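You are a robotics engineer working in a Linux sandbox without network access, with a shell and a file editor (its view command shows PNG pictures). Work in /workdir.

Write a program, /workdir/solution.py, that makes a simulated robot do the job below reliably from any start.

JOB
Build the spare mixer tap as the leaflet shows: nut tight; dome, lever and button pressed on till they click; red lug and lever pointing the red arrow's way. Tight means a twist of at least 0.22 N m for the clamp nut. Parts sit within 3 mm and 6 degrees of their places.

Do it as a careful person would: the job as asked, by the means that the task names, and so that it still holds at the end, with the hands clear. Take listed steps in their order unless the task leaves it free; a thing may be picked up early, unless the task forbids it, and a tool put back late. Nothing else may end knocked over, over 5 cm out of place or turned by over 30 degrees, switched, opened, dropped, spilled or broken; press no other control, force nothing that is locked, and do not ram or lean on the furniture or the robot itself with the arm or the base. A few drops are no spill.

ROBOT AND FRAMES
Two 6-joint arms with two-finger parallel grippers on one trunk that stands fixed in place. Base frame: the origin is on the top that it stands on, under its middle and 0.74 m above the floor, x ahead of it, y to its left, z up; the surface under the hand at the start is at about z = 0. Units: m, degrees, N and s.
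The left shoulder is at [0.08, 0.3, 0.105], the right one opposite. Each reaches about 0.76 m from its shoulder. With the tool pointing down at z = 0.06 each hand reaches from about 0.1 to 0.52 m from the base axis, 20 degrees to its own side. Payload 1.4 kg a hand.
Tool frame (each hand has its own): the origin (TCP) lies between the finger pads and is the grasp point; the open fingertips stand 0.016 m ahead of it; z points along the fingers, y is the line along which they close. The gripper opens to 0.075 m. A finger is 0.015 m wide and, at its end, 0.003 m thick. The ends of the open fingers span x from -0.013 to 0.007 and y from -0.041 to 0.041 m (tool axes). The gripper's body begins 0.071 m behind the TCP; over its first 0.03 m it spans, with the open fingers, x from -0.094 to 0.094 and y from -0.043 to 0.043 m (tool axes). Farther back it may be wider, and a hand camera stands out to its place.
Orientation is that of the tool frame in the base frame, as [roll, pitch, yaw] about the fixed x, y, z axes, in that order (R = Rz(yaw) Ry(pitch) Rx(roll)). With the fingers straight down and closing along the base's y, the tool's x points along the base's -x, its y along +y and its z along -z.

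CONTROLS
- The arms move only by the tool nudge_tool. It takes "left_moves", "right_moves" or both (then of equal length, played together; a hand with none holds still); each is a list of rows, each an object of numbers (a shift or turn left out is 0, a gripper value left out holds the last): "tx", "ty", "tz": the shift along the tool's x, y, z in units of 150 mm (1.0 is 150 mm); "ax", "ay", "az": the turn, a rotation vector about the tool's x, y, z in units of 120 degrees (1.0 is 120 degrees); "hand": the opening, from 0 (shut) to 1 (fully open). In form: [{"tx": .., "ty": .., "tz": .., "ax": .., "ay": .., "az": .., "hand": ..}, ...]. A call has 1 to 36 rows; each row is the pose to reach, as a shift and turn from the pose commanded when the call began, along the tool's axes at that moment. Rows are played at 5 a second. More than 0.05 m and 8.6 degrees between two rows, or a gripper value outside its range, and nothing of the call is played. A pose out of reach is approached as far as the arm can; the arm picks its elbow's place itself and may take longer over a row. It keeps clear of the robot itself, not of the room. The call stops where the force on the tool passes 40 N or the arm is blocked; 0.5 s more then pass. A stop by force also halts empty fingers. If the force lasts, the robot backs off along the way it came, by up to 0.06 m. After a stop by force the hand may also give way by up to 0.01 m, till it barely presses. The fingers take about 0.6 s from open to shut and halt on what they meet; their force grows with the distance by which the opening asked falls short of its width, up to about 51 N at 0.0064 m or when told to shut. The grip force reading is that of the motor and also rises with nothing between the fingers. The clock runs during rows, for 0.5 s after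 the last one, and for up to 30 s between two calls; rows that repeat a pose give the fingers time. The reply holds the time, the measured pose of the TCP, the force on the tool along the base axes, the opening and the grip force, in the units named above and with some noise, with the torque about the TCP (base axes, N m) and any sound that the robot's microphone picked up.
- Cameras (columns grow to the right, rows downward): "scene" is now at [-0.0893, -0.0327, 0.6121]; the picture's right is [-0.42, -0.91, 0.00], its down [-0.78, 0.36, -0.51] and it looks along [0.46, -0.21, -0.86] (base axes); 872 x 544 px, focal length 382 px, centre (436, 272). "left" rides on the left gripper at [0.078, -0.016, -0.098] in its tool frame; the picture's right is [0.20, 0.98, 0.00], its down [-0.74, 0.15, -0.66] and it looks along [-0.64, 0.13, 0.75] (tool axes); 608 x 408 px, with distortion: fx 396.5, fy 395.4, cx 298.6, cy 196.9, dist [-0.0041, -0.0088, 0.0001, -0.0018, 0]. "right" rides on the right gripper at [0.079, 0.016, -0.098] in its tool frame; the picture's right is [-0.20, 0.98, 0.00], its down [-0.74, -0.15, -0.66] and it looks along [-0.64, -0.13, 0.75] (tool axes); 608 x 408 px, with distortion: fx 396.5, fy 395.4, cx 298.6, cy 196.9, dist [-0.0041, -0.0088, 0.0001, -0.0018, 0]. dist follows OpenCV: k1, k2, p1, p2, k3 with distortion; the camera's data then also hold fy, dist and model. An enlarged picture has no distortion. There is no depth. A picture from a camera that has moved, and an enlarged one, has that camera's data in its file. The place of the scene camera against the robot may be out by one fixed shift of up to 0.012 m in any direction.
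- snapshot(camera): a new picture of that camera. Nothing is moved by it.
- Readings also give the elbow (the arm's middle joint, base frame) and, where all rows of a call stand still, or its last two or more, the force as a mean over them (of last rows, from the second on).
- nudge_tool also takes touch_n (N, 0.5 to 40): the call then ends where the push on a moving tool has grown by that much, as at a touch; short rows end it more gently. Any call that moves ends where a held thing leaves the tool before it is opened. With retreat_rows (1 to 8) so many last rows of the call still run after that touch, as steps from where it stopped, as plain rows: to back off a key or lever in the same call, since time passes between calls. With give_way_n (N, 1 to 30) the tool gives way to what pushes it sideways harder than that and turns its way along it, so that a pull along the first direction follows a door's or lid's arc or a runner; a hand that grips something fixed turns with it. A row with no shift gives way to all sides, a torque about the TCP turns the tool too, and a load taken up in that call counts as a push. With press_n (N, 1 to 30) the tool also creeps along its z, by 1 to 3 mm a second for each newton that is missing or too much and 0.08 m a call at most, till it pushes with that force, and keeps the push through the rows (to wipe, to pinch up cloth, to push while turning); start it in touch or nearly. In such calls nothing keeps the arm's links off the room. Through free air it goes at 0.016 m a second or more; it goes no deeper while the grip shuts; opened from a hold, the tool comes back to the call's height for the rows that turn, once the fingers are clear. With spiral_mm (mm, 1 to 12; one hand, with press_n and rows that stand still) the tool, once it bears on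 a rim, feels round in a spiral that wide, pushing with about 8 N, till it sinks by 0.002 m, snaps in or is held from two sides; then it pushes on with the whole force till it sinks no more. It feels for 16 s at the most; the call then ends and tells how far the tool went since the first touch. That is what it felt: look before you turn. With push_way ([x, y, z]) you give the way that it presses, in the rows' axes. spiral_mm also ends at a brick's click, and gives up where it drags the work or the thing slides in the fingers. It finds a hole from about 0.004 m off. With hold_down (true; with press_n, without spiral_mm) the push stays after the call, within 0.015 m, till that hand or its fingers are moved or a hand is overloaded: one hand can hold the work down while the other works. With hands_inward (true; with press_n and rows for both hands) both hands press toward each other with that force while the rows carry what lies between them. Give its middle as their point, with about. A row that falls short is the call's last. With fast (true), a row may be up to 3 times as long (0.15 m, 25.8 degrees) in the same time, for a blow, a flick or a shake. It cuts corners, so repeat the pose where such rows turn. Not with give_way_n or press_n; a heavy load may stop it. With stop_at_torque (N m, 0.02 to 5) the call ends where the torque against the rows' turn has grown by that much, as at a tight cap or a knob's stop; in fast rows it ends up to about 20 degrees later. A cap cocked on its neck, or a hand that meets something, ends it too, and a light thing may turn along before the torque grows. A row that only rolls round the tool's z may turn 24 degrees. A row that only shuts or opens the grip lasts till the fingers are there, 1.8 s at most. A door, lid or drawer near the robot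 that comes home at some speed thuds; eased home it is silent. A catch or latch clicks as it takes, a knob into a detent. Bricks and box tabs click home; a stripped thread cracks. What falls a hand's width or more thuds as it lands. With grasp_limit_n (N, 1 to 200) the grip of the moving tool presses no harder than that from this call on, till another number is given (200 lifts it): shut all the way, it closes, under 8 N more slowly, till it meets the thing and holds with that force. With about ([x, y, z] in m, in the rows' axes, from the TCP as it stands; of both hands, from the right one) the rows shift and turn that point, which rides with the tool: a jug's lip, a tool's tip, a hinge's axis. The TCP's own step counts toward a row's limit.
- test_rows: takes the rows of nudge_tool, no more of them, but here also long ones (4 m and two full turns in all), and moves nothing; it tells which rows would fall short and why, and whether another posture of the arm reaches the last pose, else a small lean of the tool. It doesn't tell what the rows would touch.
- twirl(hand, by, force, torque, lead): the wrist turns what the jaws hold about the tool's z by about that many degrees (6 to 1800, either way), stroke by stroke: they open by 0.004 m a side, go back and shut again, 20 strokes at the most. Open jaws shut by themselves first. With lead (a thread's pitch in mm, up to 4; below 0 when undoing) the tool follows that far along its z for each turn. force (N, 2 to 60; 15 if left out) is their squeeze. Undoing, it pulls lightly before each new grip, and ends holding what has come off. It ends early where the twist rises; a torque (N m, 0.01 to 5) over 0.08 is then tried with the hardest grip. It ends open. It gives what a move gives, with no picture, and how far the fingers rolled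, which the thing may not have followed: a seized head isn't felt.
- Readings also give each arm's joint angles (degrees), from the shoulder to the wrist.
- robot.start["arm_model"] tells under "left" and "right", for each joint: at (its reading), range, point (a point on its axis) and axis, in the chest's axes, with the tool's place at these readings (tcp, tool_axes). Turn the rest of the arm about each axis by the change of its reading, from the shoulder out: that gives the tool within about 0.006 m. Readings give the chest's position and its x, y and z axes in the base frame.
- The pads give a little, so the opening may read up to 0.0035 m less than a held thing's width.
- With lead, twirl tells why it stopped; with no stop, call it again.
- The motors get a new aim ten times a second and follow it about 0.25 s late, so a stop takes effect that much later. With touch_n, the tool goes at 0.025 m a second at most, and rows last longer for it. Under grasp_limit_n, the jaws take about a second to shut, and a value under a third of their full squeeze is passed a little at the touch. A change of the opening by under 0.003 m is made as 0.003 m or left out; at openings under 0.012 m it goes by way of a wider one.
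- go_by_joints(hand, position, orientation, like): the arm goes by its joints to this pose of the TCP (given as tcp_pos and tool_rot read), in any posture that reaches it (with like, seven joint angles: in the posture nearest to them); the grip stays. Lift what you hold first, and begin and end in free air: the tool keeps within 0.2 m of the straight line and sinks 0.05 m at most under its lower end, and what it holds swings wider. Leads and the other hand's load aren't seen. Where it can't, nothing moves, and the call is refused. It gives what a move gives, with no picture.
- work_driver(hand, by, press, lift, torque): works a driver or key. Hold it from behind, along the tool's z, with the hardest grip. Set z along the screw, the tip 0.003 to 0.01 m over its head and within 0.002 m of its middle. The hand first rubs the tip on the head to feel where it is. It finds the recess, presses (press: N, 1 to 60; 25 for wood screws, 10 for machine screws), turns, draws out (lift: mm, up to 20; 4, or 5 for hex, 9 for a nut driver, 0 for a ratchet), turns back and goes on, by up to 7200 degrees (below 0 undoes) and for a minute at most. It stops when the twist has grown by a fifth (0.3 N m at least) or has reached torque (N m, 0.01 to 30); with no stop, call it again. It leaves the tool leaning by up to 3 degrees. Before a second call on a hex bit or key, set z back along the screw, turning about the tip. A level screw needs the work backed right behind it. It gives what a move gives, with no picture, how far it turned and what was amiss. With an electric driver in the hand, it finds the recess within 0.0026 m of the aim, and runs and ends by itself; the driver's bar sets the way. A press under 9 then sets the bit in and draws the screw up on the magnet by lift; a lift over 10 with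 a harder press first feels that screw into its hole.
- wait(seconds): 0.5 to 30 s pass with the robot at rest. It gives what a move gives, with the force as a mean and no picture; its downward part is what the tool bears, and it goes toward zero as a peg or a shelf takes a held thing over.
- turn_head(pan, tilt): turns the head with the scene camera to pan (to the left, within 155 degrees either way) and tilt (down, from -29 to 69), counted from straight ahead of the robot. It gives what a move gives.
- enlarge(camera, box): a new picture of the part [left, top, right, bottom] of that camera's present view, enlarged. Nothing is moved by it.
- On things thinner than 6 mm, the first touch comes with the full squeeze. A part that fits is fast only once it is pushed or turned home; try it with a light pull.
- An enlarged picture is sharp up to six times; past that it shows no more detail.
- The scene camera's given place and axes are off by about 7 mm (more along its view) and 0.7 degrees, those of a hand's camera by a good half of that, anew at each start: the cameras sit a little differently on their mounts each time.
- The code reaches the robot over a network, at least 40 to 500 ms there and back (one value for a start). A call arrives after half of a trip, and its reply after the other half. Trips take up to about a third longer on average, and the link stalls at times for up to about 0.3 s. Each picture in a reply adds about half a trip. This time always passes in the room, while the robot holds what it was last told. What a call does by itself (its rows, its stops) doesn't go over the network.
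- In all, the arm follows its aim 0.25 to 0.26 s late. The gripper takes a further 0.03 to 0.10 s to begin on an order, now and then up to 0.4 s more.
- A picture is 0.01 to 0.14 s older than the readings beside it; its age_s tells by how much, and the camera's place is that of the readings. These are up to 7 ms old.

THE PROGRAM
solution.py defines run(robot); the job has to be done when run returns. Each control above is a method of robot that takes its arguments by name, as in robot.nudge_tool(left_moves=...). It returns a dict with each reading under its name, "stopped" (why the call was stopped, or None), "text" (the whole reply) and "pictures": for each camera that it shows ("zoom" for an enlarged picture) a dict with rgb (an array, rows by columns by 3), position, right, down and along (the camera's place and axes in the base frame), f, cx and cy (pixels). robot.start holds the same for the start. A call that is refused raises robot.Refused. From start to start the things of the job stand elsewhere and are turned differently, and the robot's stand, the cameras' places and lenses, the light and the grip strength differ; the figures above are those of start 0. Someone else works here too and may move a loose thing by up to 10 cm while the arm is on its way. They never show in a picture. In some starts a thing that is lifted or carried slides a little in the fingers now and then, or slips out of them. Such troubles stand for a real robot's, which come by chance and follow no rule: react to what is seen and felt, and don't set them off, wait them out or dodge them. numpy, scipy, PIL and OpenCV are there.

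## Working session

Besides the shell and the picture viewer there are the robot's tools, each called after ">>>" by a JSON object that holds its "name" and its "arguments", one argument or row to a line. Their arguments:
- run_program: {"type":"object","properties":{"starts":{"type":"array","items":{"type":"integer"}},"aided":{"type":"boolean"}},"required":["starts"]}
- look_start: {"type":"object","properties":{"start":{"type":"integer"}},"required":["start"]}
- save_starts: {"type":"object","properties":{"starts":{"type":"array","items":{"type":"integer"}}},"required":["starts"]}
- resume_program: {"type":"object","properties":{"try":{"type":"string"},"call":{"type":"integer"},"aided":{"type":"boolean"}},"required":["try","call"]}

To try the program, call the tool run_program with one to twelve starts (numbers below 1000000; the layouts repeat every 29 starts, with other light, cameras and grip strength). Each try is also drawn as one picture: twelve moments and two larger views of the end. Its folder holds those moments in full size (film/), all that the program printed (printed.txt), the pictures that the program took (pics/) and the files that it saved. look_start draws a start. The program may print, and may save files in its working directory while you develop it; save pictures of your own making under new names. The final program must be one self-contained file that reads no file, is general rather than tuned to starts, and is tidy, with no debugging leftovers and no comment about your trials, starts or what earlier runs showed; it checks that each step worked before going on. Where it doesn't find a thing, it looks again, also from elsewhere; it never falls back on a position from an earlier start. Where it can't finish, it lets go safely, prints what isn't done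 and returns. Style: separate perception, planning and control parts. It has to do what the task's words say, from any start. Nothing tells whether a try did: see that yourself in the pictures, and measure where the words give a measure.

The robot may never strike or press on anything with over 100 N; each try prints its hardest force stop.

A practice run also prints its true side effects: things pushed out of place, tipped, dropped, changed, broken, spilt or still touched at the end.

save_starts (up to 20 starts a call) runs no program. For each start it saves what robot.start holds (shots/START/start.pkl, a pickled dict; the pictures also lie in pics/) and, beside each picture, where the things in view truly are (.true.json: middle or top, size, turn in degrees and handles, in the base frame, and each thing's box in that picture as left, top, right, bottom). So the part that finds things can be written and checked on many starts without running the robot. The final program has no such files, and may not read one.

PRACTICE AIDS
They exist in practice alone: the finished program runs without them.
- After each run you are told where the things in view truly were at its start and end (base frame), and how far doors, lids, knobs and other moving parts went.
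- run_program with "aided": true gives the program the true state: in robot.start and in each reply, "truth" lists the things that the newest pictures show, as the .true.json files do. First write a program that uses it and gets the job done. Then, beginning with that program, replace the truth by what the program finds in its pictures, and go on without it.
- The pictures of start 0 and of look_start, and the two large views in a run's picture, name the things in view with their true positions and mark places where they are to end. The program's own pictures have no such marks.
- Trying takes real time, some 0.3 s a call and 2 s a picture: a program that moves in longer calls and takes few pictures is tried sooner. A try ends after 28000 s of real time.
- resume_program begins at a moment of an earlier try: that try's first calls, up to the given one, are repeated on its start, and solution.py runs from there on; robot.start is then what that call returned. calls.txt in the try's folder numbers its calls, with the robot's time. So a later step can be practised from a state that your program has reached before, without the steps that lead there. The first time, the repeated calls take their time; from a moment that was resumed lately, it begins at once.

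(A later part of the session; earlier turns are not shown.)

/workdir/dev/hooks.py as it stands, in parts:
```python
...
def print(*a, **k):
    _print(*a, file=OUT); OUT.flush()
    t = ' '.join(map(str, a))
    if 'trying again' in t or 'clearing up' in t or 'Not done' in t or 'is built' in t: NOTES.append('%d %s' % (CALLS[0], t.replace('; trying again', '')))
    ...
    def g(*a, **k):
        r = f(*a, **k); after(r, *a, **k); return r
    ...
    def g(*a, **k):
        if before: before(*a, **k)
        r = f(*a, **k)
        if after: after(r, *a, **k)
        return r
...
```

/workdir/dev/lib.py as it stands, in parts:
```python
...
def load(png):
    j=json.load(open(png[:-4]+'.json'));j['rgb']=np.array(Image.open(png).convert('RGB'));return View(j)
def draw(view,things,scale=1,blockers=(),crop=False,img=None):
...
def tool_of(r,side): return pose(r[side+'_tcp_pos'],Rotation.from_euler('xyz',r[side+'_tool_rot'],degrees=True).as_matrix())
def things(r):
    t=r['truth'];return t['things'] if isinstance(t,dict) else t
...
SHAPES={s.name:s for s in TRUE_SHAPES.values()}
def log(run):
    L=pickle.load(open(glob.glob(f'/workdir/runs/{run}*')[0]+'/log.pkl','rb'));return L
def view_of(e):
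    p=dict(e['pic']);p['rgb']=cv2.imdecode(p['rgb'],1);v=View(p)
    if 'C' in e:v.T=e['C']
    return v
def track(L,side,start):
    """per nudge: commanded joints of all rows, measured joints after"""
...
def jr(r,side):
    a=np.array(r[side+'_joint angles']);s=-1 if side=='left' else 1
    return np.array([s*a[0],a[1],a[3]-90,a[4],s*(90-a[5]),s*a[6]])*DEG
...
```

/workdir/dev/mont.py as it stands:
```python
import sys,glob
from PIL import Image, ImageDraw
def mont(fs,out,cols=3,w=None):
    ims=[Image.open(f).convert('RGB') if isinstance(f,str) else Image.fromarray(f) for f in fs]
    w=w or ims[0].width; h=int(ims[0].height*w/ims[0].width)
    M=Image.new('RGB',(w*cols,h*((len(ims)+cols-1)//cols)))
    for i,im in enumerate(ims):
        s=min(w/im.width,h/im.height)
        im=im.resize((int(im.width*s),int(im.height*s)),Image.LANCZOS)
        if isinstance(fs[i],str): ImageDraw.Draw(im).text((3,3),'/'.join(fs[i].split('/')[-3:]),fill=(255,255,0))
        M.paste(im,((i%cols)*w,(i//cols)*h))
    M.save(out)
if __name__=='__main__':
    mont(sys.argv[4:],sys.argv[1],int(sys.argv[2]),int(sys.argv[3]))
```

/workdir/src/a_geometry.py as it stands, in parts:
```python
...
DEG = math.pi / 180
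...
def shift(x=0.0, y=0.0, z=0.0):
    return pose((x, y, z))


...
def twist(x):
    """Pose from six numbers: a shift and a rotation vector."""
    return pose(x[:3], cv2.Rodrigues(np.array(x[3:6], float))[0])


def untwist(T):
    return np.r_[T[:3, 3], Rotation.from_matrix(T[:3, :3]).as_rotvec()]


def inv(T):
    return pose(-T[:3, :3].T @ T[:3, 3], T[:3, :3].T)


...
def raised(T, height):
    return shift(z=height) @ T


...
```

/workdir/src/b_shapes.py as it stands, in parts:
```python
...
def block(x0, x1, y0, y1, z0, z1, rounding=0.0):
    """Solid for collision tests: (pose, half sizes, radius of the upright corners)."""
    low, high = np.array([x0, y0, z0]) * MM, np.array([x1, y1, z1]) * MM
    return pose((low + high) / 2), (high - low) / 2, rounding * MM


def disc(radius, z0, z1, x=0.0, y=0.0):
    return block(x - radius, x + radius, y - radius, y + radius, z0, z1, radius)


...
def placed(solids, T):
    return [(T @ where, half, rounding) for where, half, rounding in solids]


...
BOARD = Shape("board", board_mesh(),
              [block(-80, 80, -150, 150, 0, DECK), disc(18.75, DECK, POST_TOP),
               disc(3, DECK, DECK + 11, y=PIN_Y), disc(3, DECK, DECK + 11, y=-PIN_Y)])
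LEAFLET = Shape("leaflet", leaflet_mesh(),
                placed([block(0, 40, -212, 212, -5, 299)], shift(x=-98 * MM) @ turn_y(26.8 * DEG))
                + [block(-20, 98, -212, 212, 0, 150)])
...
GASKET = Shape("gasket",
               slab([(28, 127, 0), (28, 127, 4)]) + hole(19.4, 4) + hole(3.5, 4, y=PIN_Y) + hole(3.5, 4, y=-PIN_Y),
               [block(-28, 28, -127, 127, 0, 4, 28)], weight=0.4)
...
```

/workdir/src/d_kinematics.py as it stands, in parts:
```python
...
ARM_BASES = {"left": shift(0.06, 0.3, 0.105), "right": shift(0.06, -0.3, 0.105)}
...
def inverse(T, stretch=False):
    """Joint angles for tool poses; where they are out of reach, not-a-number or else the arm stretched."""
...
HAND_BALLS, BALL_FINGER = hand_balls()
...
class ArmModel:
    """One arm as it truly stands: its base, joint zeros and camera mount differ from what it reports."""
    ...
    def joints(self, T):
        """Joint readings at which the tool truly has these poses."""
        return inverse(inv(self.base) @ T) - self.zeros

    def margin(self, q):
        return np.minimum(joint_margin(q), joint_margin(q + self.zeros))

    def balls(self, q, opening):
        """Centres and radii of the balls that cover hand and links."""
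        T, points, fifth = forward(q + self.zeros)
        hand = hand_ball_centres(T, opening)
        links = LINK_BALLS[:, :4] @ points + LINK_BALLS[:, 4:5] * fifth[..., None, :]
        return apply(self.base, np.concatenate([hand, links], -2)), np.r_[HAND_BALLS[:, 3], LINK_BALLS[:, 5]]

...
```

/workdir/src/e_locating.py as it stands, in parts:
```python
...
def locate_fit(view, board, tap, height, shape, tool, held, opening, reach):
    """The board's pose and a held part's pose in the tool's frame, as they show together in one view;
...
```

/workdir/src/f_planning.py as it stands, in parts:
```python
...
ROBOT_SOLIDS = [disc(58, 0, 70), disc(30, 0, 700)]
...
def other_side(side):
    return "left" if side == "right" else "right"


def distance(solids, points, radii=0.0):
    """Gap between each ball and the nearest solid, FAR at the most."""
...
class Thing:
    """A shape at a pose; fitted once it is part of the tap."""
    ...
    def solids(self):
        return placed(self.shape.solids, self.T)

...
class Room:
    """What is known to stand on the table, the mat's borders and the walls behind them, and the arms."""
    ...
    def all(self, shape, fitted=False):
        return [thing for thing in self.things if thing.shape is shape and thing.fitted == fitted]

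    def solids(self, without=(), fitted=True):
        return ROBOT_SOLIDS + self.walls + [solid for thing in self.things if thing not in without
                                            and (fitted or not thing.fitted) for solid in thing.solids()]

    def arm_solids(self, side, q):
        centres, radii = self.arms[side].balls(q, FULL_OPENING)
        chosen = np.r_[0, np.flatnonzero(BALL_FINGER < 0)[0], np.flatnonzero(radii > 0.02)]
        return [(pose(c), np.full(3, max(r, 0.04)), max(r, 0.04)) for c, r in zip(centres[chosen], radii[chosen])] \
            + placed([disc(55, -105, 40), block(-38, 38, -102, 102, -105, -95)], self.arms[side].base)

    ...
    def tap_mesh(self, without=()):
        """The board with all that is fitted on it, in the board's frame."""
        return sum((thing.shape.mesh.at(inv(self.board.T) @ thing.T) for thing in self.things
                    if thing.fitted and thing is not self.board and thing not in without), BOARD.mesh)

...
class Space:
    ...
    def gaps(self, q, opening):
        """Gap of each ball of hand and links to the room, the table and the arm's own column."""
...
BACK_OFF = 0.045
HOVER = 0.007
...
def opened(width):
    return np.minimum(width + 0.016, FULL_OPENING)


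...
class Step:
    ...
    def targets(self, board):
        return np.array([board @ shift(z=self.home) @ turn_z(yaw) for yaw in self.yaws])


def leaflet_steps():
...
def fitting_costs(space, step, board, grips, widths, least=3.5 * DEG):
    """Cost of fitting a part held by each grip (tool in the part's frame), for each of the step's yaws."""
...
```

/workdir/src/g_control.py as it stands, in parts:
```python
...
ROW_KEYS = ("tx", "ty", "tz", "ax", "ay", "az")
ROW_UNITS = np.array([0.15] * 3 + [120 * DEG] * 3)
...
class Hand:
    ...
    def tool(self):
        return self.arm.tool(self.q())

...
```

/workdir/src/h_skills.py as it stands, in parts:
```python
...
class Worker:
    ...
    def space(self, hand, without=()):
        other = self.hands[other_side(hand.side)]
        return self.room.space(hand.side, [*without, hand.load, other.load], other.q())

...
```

```bash
cd /workdir/dev; python -c "
from lib import *
fs=['282_loc','290_held','294_held','298_held','312_held','317_held']
ims=[np.array(Image.open(f'/workdir/runs/017_start3/fit_{n}.jpg')) for n in fs]
mont(ims,'/workdir/pics/m.png',3,500)
L=log('017_start3')
for e in L:
    if e['n'] in (287,288,289,291,292,293,295,297):print(e['n'],jr(e['r'],'right')/DEG,e['r']['right_tcp_pos'],e['r']['right_force'],e['r']['right_elbow'])
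"; ls ../runs/017_start3/film
```

```text
287 [ 23.4  51.3 -32.9  43.1  -0.7   2.9] [0.568, -0.0799, 0.018] [-0.7, -0.4, 1.3] [0.2671, -0.2102, 0.2701]
288 [ 23.4  51.4 -37.7  48.1  -0.7   2.9] [0.5681, -0.0803, 0.0376] [-2.0, -0.8, -1.0] [0.2682, -0.2101, 0.2699]
289 [ 58.7  37.6 -43.4  66.   -1.2   3.5] [0.3205, 0.1269, 0.1685] [2.7, 2.3, 2.5] [0.154, -0.1452, 0.3141]
291 [ 59.6  22.2 -13.4  38.4  -3.3   2.7] [0.3204, 0.1293, 0.1658] [1.0, 1.2, 2.9] [0.1199, -0.1971, 0.3499]
292 [ 59.7  22.6 -13.8  38.9  -3.1   2.5] [0.3195, 0.1298, 0.1641] [1.2, 0.0, 2.6] [0.1212, -0.195, 0.349]
293 [ 60.   23.4 -13.8  39.6  -2.8   3. ] [0.3146, 0.1301, 0.1551] [2.0, -1.2, 2.7] [0.1219, -0.192, 0.347]
295 [60.4 11.2 11.   9.2 -3.9  0.9] [0.3179, 0.1319, 0.1645] [2.5, 1.5, 1.6] [0.095, -0.2379, 0.364]
297 [60.4 11.3 11.9  8.4 -3.4  1.1] [0.3159, 0.132, 0.1588] [0.8, 0.7, 3.3] [0.096, -0.237, 0.3642]
00_0s.png
01_45s.png
02_84s.png
03_136s.png
04_166s.png
05_267s.png
06_367s.png
07_473s.png
08_504s.png
09_556s.png
10_595s.png
11_664s.png
```

View /workdir/pics/m.png

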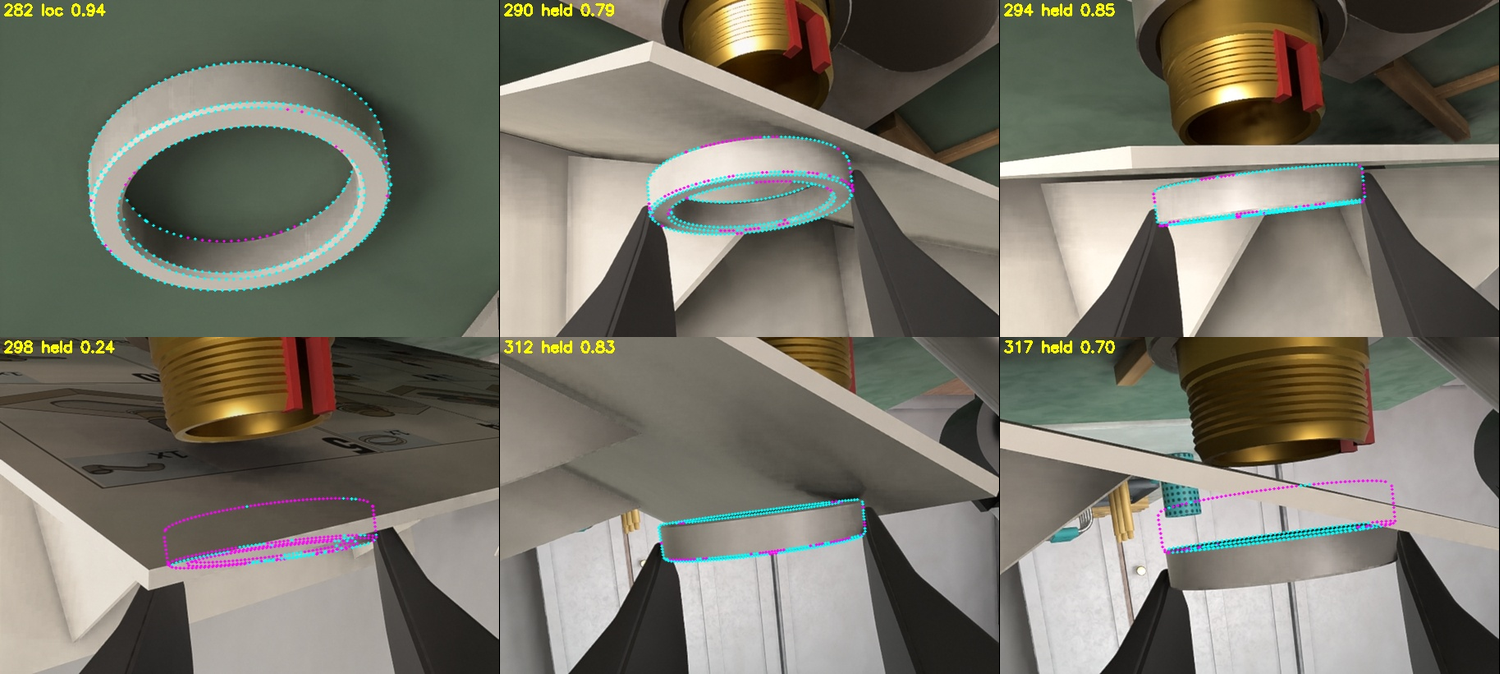

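```bash
cd /workdir/dev; cat >> lib.py <<'EOF'
def room_of(path):
    st=pickle.load(open(glob.glob('/workdir/runs/'+path)[0],'rb'));room=Room()
    room.things=[Thing(SHAPES[n],T,f) for n,T,f in st['world']['things']];room.walls,room.mat,room.board=st['walls'],st['mat'],room.all(BOARD,True)[0]
    for s,(h,a) in st['hands'].items():
        room.arms[s]=object.__new__(ArmModel);room.arms[s].__dict__.update(a)
    return room,st
def start_of(n): return pickle.load(open(f'/workdir/shots/{n}/start.pkl','rb'))
EOF
python -c "
from lib import *
room,st=room_of('017_start3/state_266*')
L=log('017_start3');print([(t.shape.name,t.T[:3,3].round(3)) for t in room.things])
lf=room.all(LEAFLET)[0];arm=room.arms['right']
for n,qc,qm,e in track(L,'right',start_of(3)):
    if n in (281,288,289):
        c,r=arm.balls(qc,.048);g=distance(lf.solids(),c,r);print(n,(g.min(1)*1e3).round(0),g.argmin(1));print((arm.tool(qc)[:,:3,3]*1e3).round(0).T)
e=[e for e in L if e['name']=='snapshot' and e.get('side')=='scene' and e['n']<280][-1];v=view_of(e);print(e['n'])
Image.fromarray(draw(v,[(LEAFLET.mesh,inv(v.T)@lf.T)],scale=1.5)).save('/workdir/pics/m.png')
"
```

```text
[('board', array([0.315, 0.135, 0.   ])), ('gasket', array([0.315, 0.135, 0.042])), ('deck plate', array([0.315, 0.135, 0.046])), ('bearing ring', array([0.315, 0.135, 0.056])), ('spout', array([0.315, 0.135, 0.064])), ('bearing ring', array([ 0.571, -0.08 ,  0.   ])), ('cartridge', array([ 0.21 , -0.097,  0.   ])), ('clamp nut', array([ 0.256, -0.274,  0.   ])), ('dome', array([ 0.351, -0.135,  0.   ])), ('lever', array([ 0.131, -0.205,  0.   ])), ('button', array([ 0.157, -0.123,  0.   ])), ('plate rest', array([0.328, 0.438, 0.   ]))]Traceback (most recent call last):
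  File "<string>", line 5, in <module>
    lf=room.all(LEAFLET)[0];arm=room.arms['right']
       ~~~~~~~~~~~~~~~~~^^^
IndexError: list index out of range
```

View /workdir/pics/m.png

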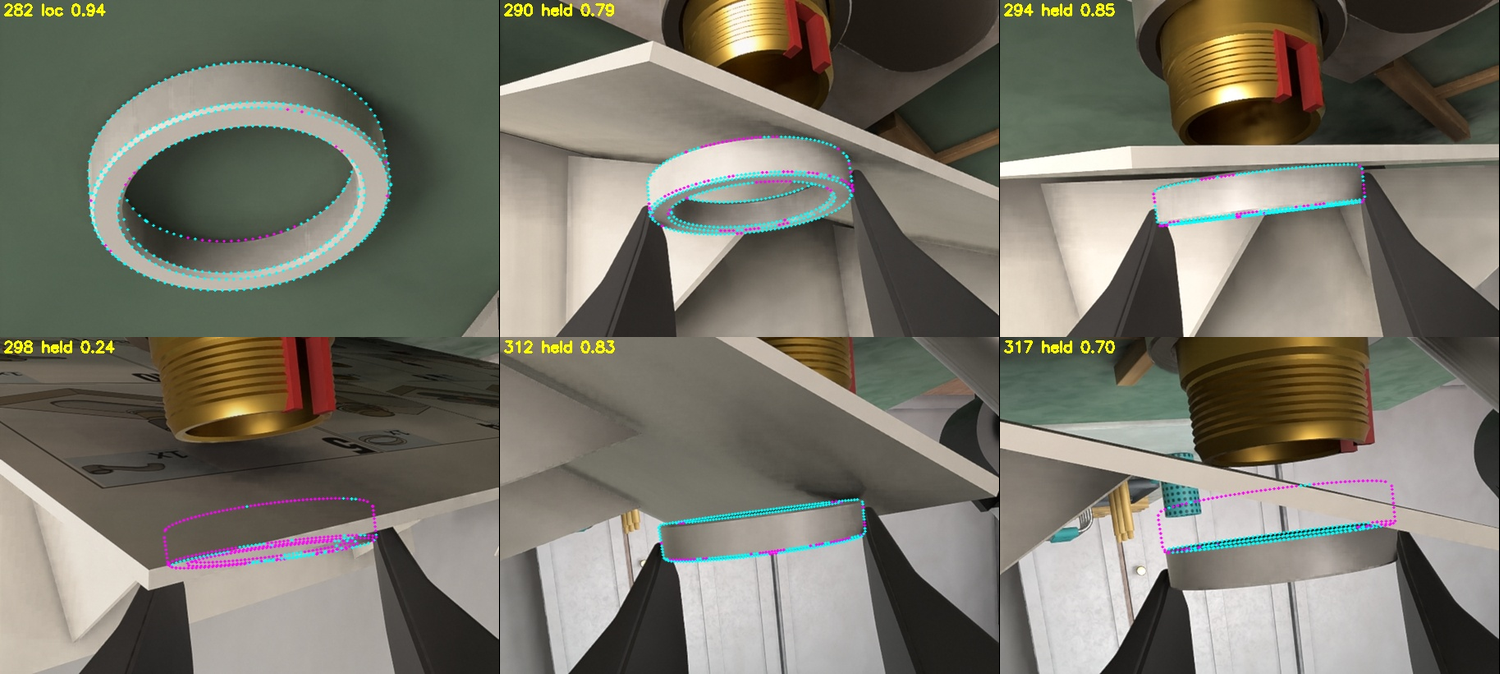

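```bash
cd /workdir/dev; cat > /tmp/c.py <<'EOF'
from lib import *
steps=leaflet_steps()
def why(run,n,stepi,statepat):
    L=log(run);e=[e for e in L if e['n']<=n and 'world' in e and e['world']['loads']][-1]
    room,st=room_of(f'{run}/{statepat}');W=e['world'];room.things=[Thing(SHAPES[a],T,f) for a,T,f in W['things']];room.board=room.all(BOARD,True)[0]
    (side,(i,held)),=W['loads'].items();th=room.things[i];sp=room.space(side,[th]);step=steps[stepi]
    op=e['r'][side+'_opening']
    if e['name']!='snapshot' and e['side']==side:
        v=view_of(e);b,h=locate_fit(v,room.board.T,room.tap_mesh(),step.entry,step.shape,v.T@inv(e['mount']),held,op,.005)
        if h is not None: held=h
    print(run,e['n'],side,[t.shape.name[:5] for t in room.things][-3:],'held',untwist(held)[:3]*1e3, fitting_costs(sp,step,room.board.T,inv(held)[None],np.array([op]),1*DEG).min())
    tg=step.targets(room.board.T);at=tg@inv(held);rise=step.entry+HOVER-step.home
    low=raised(at,.003*(step.shape is GASKET))
    res=[]
    for T,o in((low,opened(op)),(raised(at,rise),op),(low@shift(z=-BACK_OFF),opened(op))):
        q=sp.arm.joints(T);g=sp.gaps(q,o);res.append(np.c_[sp.arm.margin(q)/DEG,np.nan_to_num(g.min(1))*1e3,g.argmin(1)])
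    R=np.hstack(res);k=np.argsort(-R[:,[0,3,6]].min(1))[:2];print(R[k].round(1))
why('017_start1',96,0,'state_085*');why('017_start10',101,0,'state_086*');why('017_start2',505,9,'state_085*');why('017_start5',469,9,'state_085*');why('017_start7',260,3,'state_085*')
EOF
python /tmp/c.py 2>&1 | tail -30; cd ..; for s in 2 6 8; do echo START $s; grep -B4 -m1 "out of reach" runs/017_start$s/out.txt | cut -c1-330; done
```

```text
Traceback (most recent call last):
  File "/tmp/c.py", line 1, in <module>
    from lib import *
ModuleNotFoundError: No module named 'lib'
START 2
   truth dome cover [0.381, 0.193, 0.127] 25.0 0 [0.115, 0.14]
== [399 729s] lever [  80.59 -141.19    0.  ] left 0.4 191 None
   [401 738s] travel miss [ 1.63 -1.93  3.67 -0.34  0.04  0.31] F [ 0.1 -0.5 -0.3] M [ 0.   -0.01  0.01] op 51.9 0.0
[402 738s] locate 0.79 292 [-5.62 -2.22  2.1  -0.47 -0.2  -0.66]
  [403 739.4] None left hand out of reach, approached as far as the arm can: row 1 (row 1: the arm would meet the robot's body; short by 0.004 m and 0.0 degrees)
START 6
   truth swivel spout [0.407, -0.161, 0.125] 89.0 2 [0.059, 0.191]
== [227 308s] bearing ring [ 165. -342.    0.] right 1.1 370 None
   [228 314s] travel miss [-0.54 -0.91  0.29  0.32  0.15  0.11] F [-0.1 -0.4  0.2] M [-0.03  0.   -0.02] op 64.3 0.0
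[229 314s] locate 0.88 357 [-2.34 -1.19  3.24 -0.11  0.43 -0.  ]
  [230 315.0] None right hand out of reach, approached as far as the arm can: row 1 (row 1: the arm would meet the robot's body; short by 0.007 m and 0.0 degrees)
START 8
   truth swivel spout [0.182, 0.007, 0.125] -93.0 2 [0.059, 0.191]
== [229 313s] bearing ring [ 164. -242.    0.] left 0.8 442 None
   [231 320s] travel miss [ 0.39 -0.36  0.63 -0.04 -0.09  0.12] F [0.1 1.7 0.7] M [0.01 0.03 0.03] op 63.7 0.1
[232 320s] locate 0.93 371 [-0.01 -0.79  4.96 -0.59  0.26 -0.  ]
  [235 323.8] None left hand out of reach, approached as far as the arm can: row 1 (row 1: the arm would meet the other arm; short by 0.003 m and 0.0 degrees)
```

```bash
cd /workdir/dev; cp /tmp/c.py why.py; python why.py 2>&1 | tail -30; cd ..; grep -hE -B6 "out of reach," runs/017_start{2,6,8}/out.txt | grep -E "^==|reach," | cut -c1-40,85-200
```

```text
Traceback (most recent call last):
  File "/workdir/dev/why.py", line 18, in <module>
    why('017_start1',96,0,'state_085*');why('017_start10',101,0,'state_086*');why('017_start2',505,9,'state_085*');why('017_start5',469,9,'state_085*');why('017_start7',260,3,'state_085*')
    ~~~^^^^^^^^^^^^^^^^^^^^^^^^^^^^^^^^
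  File "/workdir/dev/why.py", line 4, in why
    L=log(run);e=[e for e in L if e['n']<=n and 'world' in e and e['world']['loads']][-1]
                 ~~~~~~~~~~~~~~~~~~~~~~~~~~~~~~~~~~~~~~~~~~~~~~~~~~~~~~~~~~~~~~~~~~~~^^^^
IndexError: list index out of range
== [399 729s] lever [  80.59 -141.19    
  [403 739.4] None left hand out of reacrow 1: the arm would meet the robot's body; short by 0.004 m and 0.0 degrees)
== [412 756s] lever [  80.59 -141.19    
  [416 766.0] None left hand out of reacrow 3: the arm would meet the robot's body; short by 0.008 m and 0.0 degrees)
== [427 785s] lever [  80.59 -141.19    
  [431 795.3] None left hand out of reacrow 1: the arm would meet the robot's body; short by 0.004 m and 0.0 degrees)
== [440 812s] lever [  80.59 -141.19    
  [444 821.8] None left hand out of reacrow 3: the arm would meet the robot's body; short by 0.01 m and 0.0 degrees)
== [227 308s] bearing ring [ 165. -342. 
  [230 315.0] None right hand out of rea(row 1: the arm would meet the robot's body; short by 0.007 m and 0.0 degrees)
== spout yaw 0.0
== [239 327s] bearing ring [ 165. -342. 
  [240 334.1] None right hand out of rea (row 22: the arm would meet the robot's body; short by 0.007 m and 2.0 degrees)
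== spout yaw 0.0
== [249 347s] bearing ring [ 165. -342. 
  [250 352.0] None right hand out of rea (row 17: the arm would meet the robot's body; short by 0.006 m and 2.0 degrees)
== spout yaw 0.0
== [259 364s] bearing ring [ 165. -342. 
  [260 369.1] None right hand out of rea (row 17: the arm would meet the robot's body; short by 0.01 m and 3.0 degrees)
== spout yaw 0.0
== [269 381s] bearing ring [ 165. -342. 
  [270 387.1] None right hand out of rea (row 22: the arm would meet the robot's body; short by 0.009 m and 3.0 degrees)
== spout yaw 0.0
== [279 400s] bearing ring [ 165. -342. 
  [280 405.7] None right hand out of rea (row 19: the arm would meet the robot's body; short by 0.014 m and 4.0 degrees)
== [229 313s] bearing ring [ 164. -242. 
  [235 323.8] None left hand out of reacrow 1: the arm would meet the other arm; short by 0.003 m and 0.0 degrees)
== spout yaw 0.0
== [247 341s] bearing ring [ 164. -242. 
  [251 349.8] None right hand out of rea(row 1: the arm would meet the robot's body; short by 0.007 m and 0.0 degrees)
== spout yaw 0.0
== [261 364s] bearing ring [ 164. -242. 
  [264 370.9] None right hand out of rea(row 1: the arm would meet the robot's body; short by 0.007 m and 0.0 degrees)
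== spout yaw 0.0
== [273 383s] bearing ring [ 164. -242. 
  [274 388.4] None right hand out of rea (row 16: the arm would meet the robot's body; short by 0.011 m and 2.0 degrees)
== spout yaw 0.0
== [283 400s] bearing ring [ 164. -242. 
  [284 405.9] None right hand out of rea (row 20: the arm would meet the robot's body; short by 0.011 m and 3.0 degrees)
== spout yaw 0.0
== [293 418s] bearing ring [ 164. -242. 
  [297 427.5] None right hand out of rea(row 3: the arm would meet the robot's body; short by 0.009 m and 0.0 degrees)
== spout yaw 0.0
== [307 442s] bearing ring [ 164. -242. 
  [309 449.3] None right hand out of rea (row 12: the arm would meet the robot's body; short by 0.01 m and 5.0 degrees)
```

```bash
cd /workdir/dev; python - <<'EOF'
s=open('lib.py').read()
s=s.replace("L=pickle.load(open(glob.glob(f'/workdir/runs/{run}*')[0]+'/log.pkl','rb'));return L","L=pickle.load(open(sorted(glob.glob(f'/workdir/runs/{run}*'))[0]+'/log.pkl','rb'));return L")
open('lib.py','w').write(s)
EOF
python why.py 2>&1 | tail -30
cat > selfc.py <<'EOF'
from lib import *
import re
good=[];bad=[]
for d in sorted(glob.glob('/workdir/runs/017_*')):
    st=int(d.split('start')[1]);L=pickle.load(open(d+'/log.pkl','rb'));S=start_of(st)
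    for side in ARM_BASES:
        aim=tool_of(S,side);B=inv(ARM_BASES[side]);o=other_side(side)
        for e in L:
            if e['name']!='nudge_tool':continue
            rows=e['args'].get(side+'_moves');fail='out of reach' in e['r']['text']
            m=tool_of(e['r'],side);qo=inverse(inv(ARM_BASES[o])@tool_of(e['r'],o),True)
            if rows:
                P=np.array([aim@twist(np.array([r[k] for k in ROW_KEYS])*ROW_UNITS) for r in rows]);q=inverse(B@P,True);aim=P[-1];op=e['r'][side+'_opening']
                if fail:
                    k=int(re.search(r'\(row (\d+)',e['r']['text']).group(1))-1
                    bad.append((st,e['n'],side,q[k],op,qo,re.search(r'meet the ([a-z\' ]+)',e['r']['text']).group(1),inverse(B@m,True),k==len(q)-1,len(q)))
                    q=q[:k]
                good+= [(st,e['n'],side,x,op,qo) for x in q]
            if fail or e['r']['stopped']:aim=m
pickle.dump((good,bad),open('/tmp/selfc.pkl','wb'));print(len(good),len(bad))
for st,n,side,q,op,qo,why,qm,last,nq in bad:
    arm=ArmModel(side,np.eye(4));c,r=arm.balls(q,op)
    col=distance(placed([disc(46,-105,50)],arm.base),c[:len(HAND_BALLS)],r[:len(HAND_BALLS)]);pl=distance(placed([block(-38,38,-102,102,-105,-98)],arm.base),c,r);pole=distance(ROBOT_SOLIDS,c,r)
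    print(st,n,side,why,(q/DEG).round(0),'col %.0f #%d plate %.0f #%d pole %.0f #%d'%(col.min()*1e3,col.argmin(),pl.min()*1e3,pl.argmin(),pole.min()*1e3,pole.argmin()),last,nq,(arm.tool(q)[:3,3]*1e3).round(0))
print(len(HAND_BALLS))
EOF
python selfc.py
```

```text
Traceback (most recent call last):
  File "/workdir/dev/why.py", line 18, in <module>
    why('017_start1',96,0,'state_085*');why('017_start10',101,0,'state_086*');why('017_start2',505,9,'state_085*');why('017_start5',469,9,'state_085*');why('017_start7',260,3,'state_085*')
    ~~~^^^^^^^^^^^^^^^^^^^^^^^^^^^^^^^^
  File "/workdir/dev/why.py", line 7, in why
    op=e['r'][side+'_opening']
       ~~~~~~^^^^^^^^^^^^^^^^^
KeyError: 'left_opening'Traceback (most recent call last):
  File "/workdir/dev/selfc.py", line 16, in <module>
    bad.append((st,e['n'],side,q[k],op,qo,re.search(r'meet the ([a-z\' ]+)',e['r']['text']).group(1),inverse(B@m,True),k==len(q)-1,len(q)))
                                          ^^^^^^^^^^^^^^^^^^^^^^^^^^^^^^^^^^^^^^^^^^^^^^^^^^^^^^^
AttributeError: 'NoneType' object has no attribute 'group'
```

```bash
cd /workdir/dev; sed -i "s/op=e\['r'\]\[side+'_opening'\]\$/op=[x for x in L if x['n']<e['n'] and side+'_opening' in x['r']][-1]['r'][side+'_opening']/" why.py; python why.py 2>&1 | tail -30; sed -i "s/re.search(r'meet the (\[a-z\\\\' \]+)',e\['r'\]\['text'\]).group(1)/re.search(r'\\\\(row \\\\d+: ([^;]+)',e['r']['text']).group(1)[-22:]/" selfc.py; python selfc.py
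```

```text
017_start1 93 left ['lever', 'butto', 'deck '] held [-14.9476   0.2568  23.3894] inf
[[ 32.1  -1.3   0.   11.3  14.3   1.   20.1  26.6  32. ]
 [-12.7  -1.3   0.  -12.6  14.3   1.  -16.1  26.6  32. ]]
017_start10 97 left ['lever', 'butto', 'deck '] held [19.2443  1.0533 16.2991] inf
[[19.1 -1.6  1.   6.8 12.5  0.  16.9 22.5  0. ]
 [11.9 -1.6  1.  -8.3 12.5  0.   1.6 22.5  0. ]]
017_start2 489 left ['butto', 'deck ', 'beari'] held [ 5.6904  0.4169 17.217 ] 0.045017356811074334
[[18.9 21.8  0.  15.9 24.2  0.   8.8 50.  65. ]
 [18.7 21.3  0.  15.7 23.9  0.   8.6 50.  65. ]]
017_start5 454 left ['gaske', 'deck ', 'butto'] held [ 4.0266  1.0343 17.9069] 1.2053627295283964
[[13.8 20.5  0.  10.9 23.2  0.   3.7 50.  65. ]
 [13.6 20.9  0.  10.7 23.4  0.   3.4 50.  65. ]]
017_start7 257 right ['dome', 'lever', 'butto'] held [121.9783   1.9054  -3.4016] 1.4241711323839712
[[54.5 28.5 66.  37.2 50.  65.  48.5 50.  65. ]
 [56.2 28.5 66.  36.5 50.  65.  53.  50.  65. ]]
27991 18
10 108 left (1 is at the shoulder) [-56.   9.  -5.  89.  13.  97.] col 50 #0 plate 50 #0 pole 50 #0 False 3 [295.  94. 181.]
2 403 left  meet the robot's body [-84.  34. -15.  60. -25.  78.] col 50 #0 plate 50 #0 pole 8 #72 False 5 [  79. -153.   59.]
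2 416 left  meet the robot's body [-85.  27.   3.  33. -22.  44.] col 50 #0 plate 50 #0 pole 8 #72 False 5 [  69. -161.   37.]
2 431 left  meet the robot's body [-84.  34. -16.  61. -25.  77.] col 50 #0 plate 50 #0 pole 9 #72 False 5 [  80. -156.   61.]
2 444 left  meet the robot's body [-85.  27.   3.  33. -22.  44.] col 50 #0 plate 50 #0 pole 8 #72 False 5 [  69. -162.   41.]
6 230 right  meet the robot's body [ -34.  -30.   53.   76.   21. -107.] col 16 #19 plate 44 #0 pole 50 #0 False 5 [ 165. -347.   51.]
6 240 right  meet the robot's body [-15. -31.  51.  77. -13. 103.] col 15 #41 plate 50 #0 pole 50 #0 False 23 [ 171. -326.   60.]
6 250 right  meet the robot's body [-23. -34.  52.  68.  -6.  54.] col 20 #40 plate 50 #0 pole 50 #0 False 19 [ 172. -331.   62.]
6 260 right  meet the robot's body [-19. -34.  51.  69.  11. -60.] col 20 #18 plate 50 #0 pole 50 #0 False 19 [ 169. -344.   62.]
6 270 right  meet the robot's body [ -18.  -33.   51.   77.   11. -109.] col 12 #20 plate 50 #0 pole 50 #0 False 24 [ 172. -346.   62.]
6 280 right  meet the robot's body [  2. -32.  52.  77. -23. 100.] col 17 #41 plate 50 #0 pole 50 #0 False 21 [ 172. -319.   59.]
8 235 left uld meet the other arm [-80.  48. -28.  41.   3. -11.] col 50 #0 plate 50 #0 pole 19 #71 False 2 [ 160. -238.   22.]
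8 251 right  meet the robot's body [  15.  -30.   52.   76.   19. -106.] col 17 #19 plate 48 #1 pole 50 #0 False 5 [ 167. -257.   53.]
8 264 right  meet the robot's body [ 34. -32.  52.  75. -16. 105.] col 19 #41 plate 44 #22 pole 50 #0 False 5 [ 163. -236.   54.]
8 274 right  meet the robot's body [ 34. -37.  52.  70. -14.  73.] col 20 #40 plate 50 #0 pole 50 #0 False 18 [ 163. -232.   65.]
8 284 right  meet the robot's body [ 31. -36.  52.  69.   9. -58.] col 19 #18 plate 50 #0 pole 50 #0 False 22 [ 165. -250.   65.]
8 297 right  meet the robot's body [ 62. -17.  56.  62. -12. -47.] col 26 #18 plate 33 #5 pole 50 #0 False 5 [ 166. -244.   30.]
8 309 right  meet the robot's body [  32.  -34.   51.   77.    9. -107.] col 12 #20 plate 50 #0 pole 50 #0 False 14 [ 171. -249.   63.]
67
```

```bash
cd /workdir/dev; cat > selfc2.py <<'EOF'
from lib import *
good,bad=pickle.load(open('/tmp/selfc.pkl','rb'))
for side in ARM_BASES:
    G=[g for g in good if g[2]==side];q=np.array([g[3] for g in G]);op=np.array([g[4] for g in G]);arm=ArmModel(side,np.eye(4))
    c,r=arm.balls(q,op);H=len(HAND_BALLS)
    for name,g in(('col',distance(placed([disc(46,-105,50)],arm.base),c[:,:H],r[:H])),('pole',distance(ROBOT_SOLIDS,c,r))):
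        seen=set();o=np.argsort(g.min(1))
        for k in o:
            if G[k][:2] in seen:continue
            seen.add(G[k][:2]);print(side,name,G[k][:2],'%.0f #%d'%(g[k].min()*1e3,g[k].argmin()),(q[k]/DEG).round(0),'%.0f'%(op[k]*1e3),(c[k,g[k].argmin()]*1e3).round(0))
            if len(seen)>9 or g[k].min()>.035:break
for b in bad:
    if 'other' in b[6]:
        c,r=ArmModel(b[2],np.eye(4)).balls(b[3],b[4]);room=Room();room.arms={s:ArmModel(s,np.eye(4)) for s in ARM_BASES};g=distance(room.arm_solids(other_side(b[2]),b[5]),c,r);print(g.min(),g.argmin(),c[g.argmin()])
EOF
python selfc2.py
```

```text
left col (8, 132) 24 #66 [ 36. -28.  49.  53. -17.  37.] 71 [ 96. 386. 135.]
left col (8, 134) 27 #66 [ 36. -28.  50.  50. -17.  37.] 71 [ 98. 388. 128.]
left col (11, 150) 28 #65 [ 24. -15.  40.  53.  -2.  -2.] 72 [146. 346. 157.]
left col (8, 89) 28 #66 [ 0. -9. 40. 55. -2.  4.] 72 [157. 293. 154.]
left col (11, 148) 28 #65 [ 23. -15.  38.  55.  -2.  -3.] 72 [147. 342. 166.]
left col (8, 94) 30 #66 [ 1. -8. 40. 55. -2.  4.] 55 [159. 293. 151.]
left col (8, 92) 31 #66 [ 1. -7. 43. 50. -2.  4.] 72 [159. 293. 135.]
left col (8, 93) 31 #66 [ 1. -7. 43. 50. -2.  4.] 55 [159. 293. 135.]
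left col (8, 109) 31 #65 [-12. -25.  50.  37.   4. -12.] 71 [155. 270. 119.]
left col (8, 90) 31 #66 [ 0. -7. 42. 51. -2.  4.] 72 [160. 293. 137.]
left pole (11, 356) -3 #66 [-70.   7.  -9.  83.  11. -65.] 59 [ 50.   1. 278.]
left pole (11, 416) -3 #66 [-70.   7.  -8.  82.  11. -64.] 59 [ 50.   3. 275.]
left pole (11, 428) -1 #66 [-69.   6.  -7.  81.  10. -62.] 59 [ 51.   9. 276.]
left pole (7, 456) -1 #43 [-81.  16.  16.  60. -19. 104.] 50 [ 35.  12. 115.]
left pole (7, 455) -1 #43 [-81.  16.  17.  59. -19. 104.] 50 [ 35.  12. 109.]
left pole (11, 358) -0 #66 [-69.   6.  -6.  80.  11. -64.] 59 [ 53.   3. 269.]
left pole (11, 418) 0 #66 [-69.   6.  -5.  80.  11. -64.] 59 [ 53.   4. 267.]
left pole (7, 457) 2 #43 [-80.  14.  12.  64. -20. 105.] 50 [ 39.   7. 143.]
left pole (7, 451) 2 #43 [-81.  16.  17.  60. -19. 104.] 66 [ 34.  21. 111.]
left pole (7, 452) 3 #43 [-81.  16.  16.  60. -19. 104.] 66 [ 35.  20. 111.]
right col (6, 228) 16 #19 [ -36.  -30.   51.   78.   21. -109.] 64 [ 125. -331.  126.]
right col (8, 249) 17 #19 [  15.  -30.   51.   78.   19. -107.] 64 [ 127. -273.  127.]
right col (8, 262) 18 #42 [ 35. -32.  51.  77. -16. 106.] 64 [ 133. -287.  135.]
right col (6, 231) 18 #19 [ -36.  -30.   50.   78.   21. -109.] 64 [ 126. -334.  127.]
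right col (8, 265) 19 #42 [ 35. -32.  51.  76. -15. 105.] 64 [ 134. -286.  135.]
right col (8, 309) 19 #20 [  30.  -34.   50.   75.    9. -105.] 64 [ 112. -245.  134.]
right col (8, 252) 19 #19 [  15.  -31.   50.   77.   18. -106.] 64 [ 130. -273.  128.]
right col (8, 310) 19 #20 [  29.  -34.   50.   75.    9. -105.] 64 [ 114. -247.  135.]
right col (6, 271) 19 #20 [ -18.  -33.   50.   76.   11. -106.] 64 [ 135. -300.  135.]
right col (6, 240) 19 #41 [-15. -31.  50.  76. -13. 102.] 64 [ 132. -321.  129.]
right pole (10, 79) 12 #65 [ 76.  -2.   6.  49. -25.  44.] 75 [ 65.  -0. 232.]
right pole (2, 199) 14 #71 [ 80.  46. -22.  -8. -52. -33.] 42 [105. -30. 275.]
right pole (1, 81) 15 #73 [ 84.  19.   3.  31. -31.  19.] 75 [ 90.  -7. 327.]
right pole (5, 411) 16 #21 [110. -24.  57.  47.  -9.  50.] 52 [  5. -69.  91.]
right pole (8, 163) 16 #18 [78.  6. 34. 26. -1.  3.] 64 [83. 16. 74.]
right pole (8, 571) 17 #66 [64.  4. -4. 79. -2. 82.] 42 [ 70.   2. 291.]
right pole (8, 162) 17 #18 [78.  6. 34. 27. -1.  3.] 64 [83. 16. 77.]
right pole (1, 83) 17 #73 [ 84.  19.   4.  30. -28.  17.] 75 [ 92. -11. 328.]
right pole (8, 586) 17 #66 [63.  3. -3. 79. -2. 79.] 42 [ 70.  -7. 290.]
right pole (8, 602) 18 #66 [63.  3. -3. 79. -2. 79.] 42 [ 70.  -7. 289.]
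0.010049277693033218 42 [ 0.1307 -0.2748  0.1048]
```

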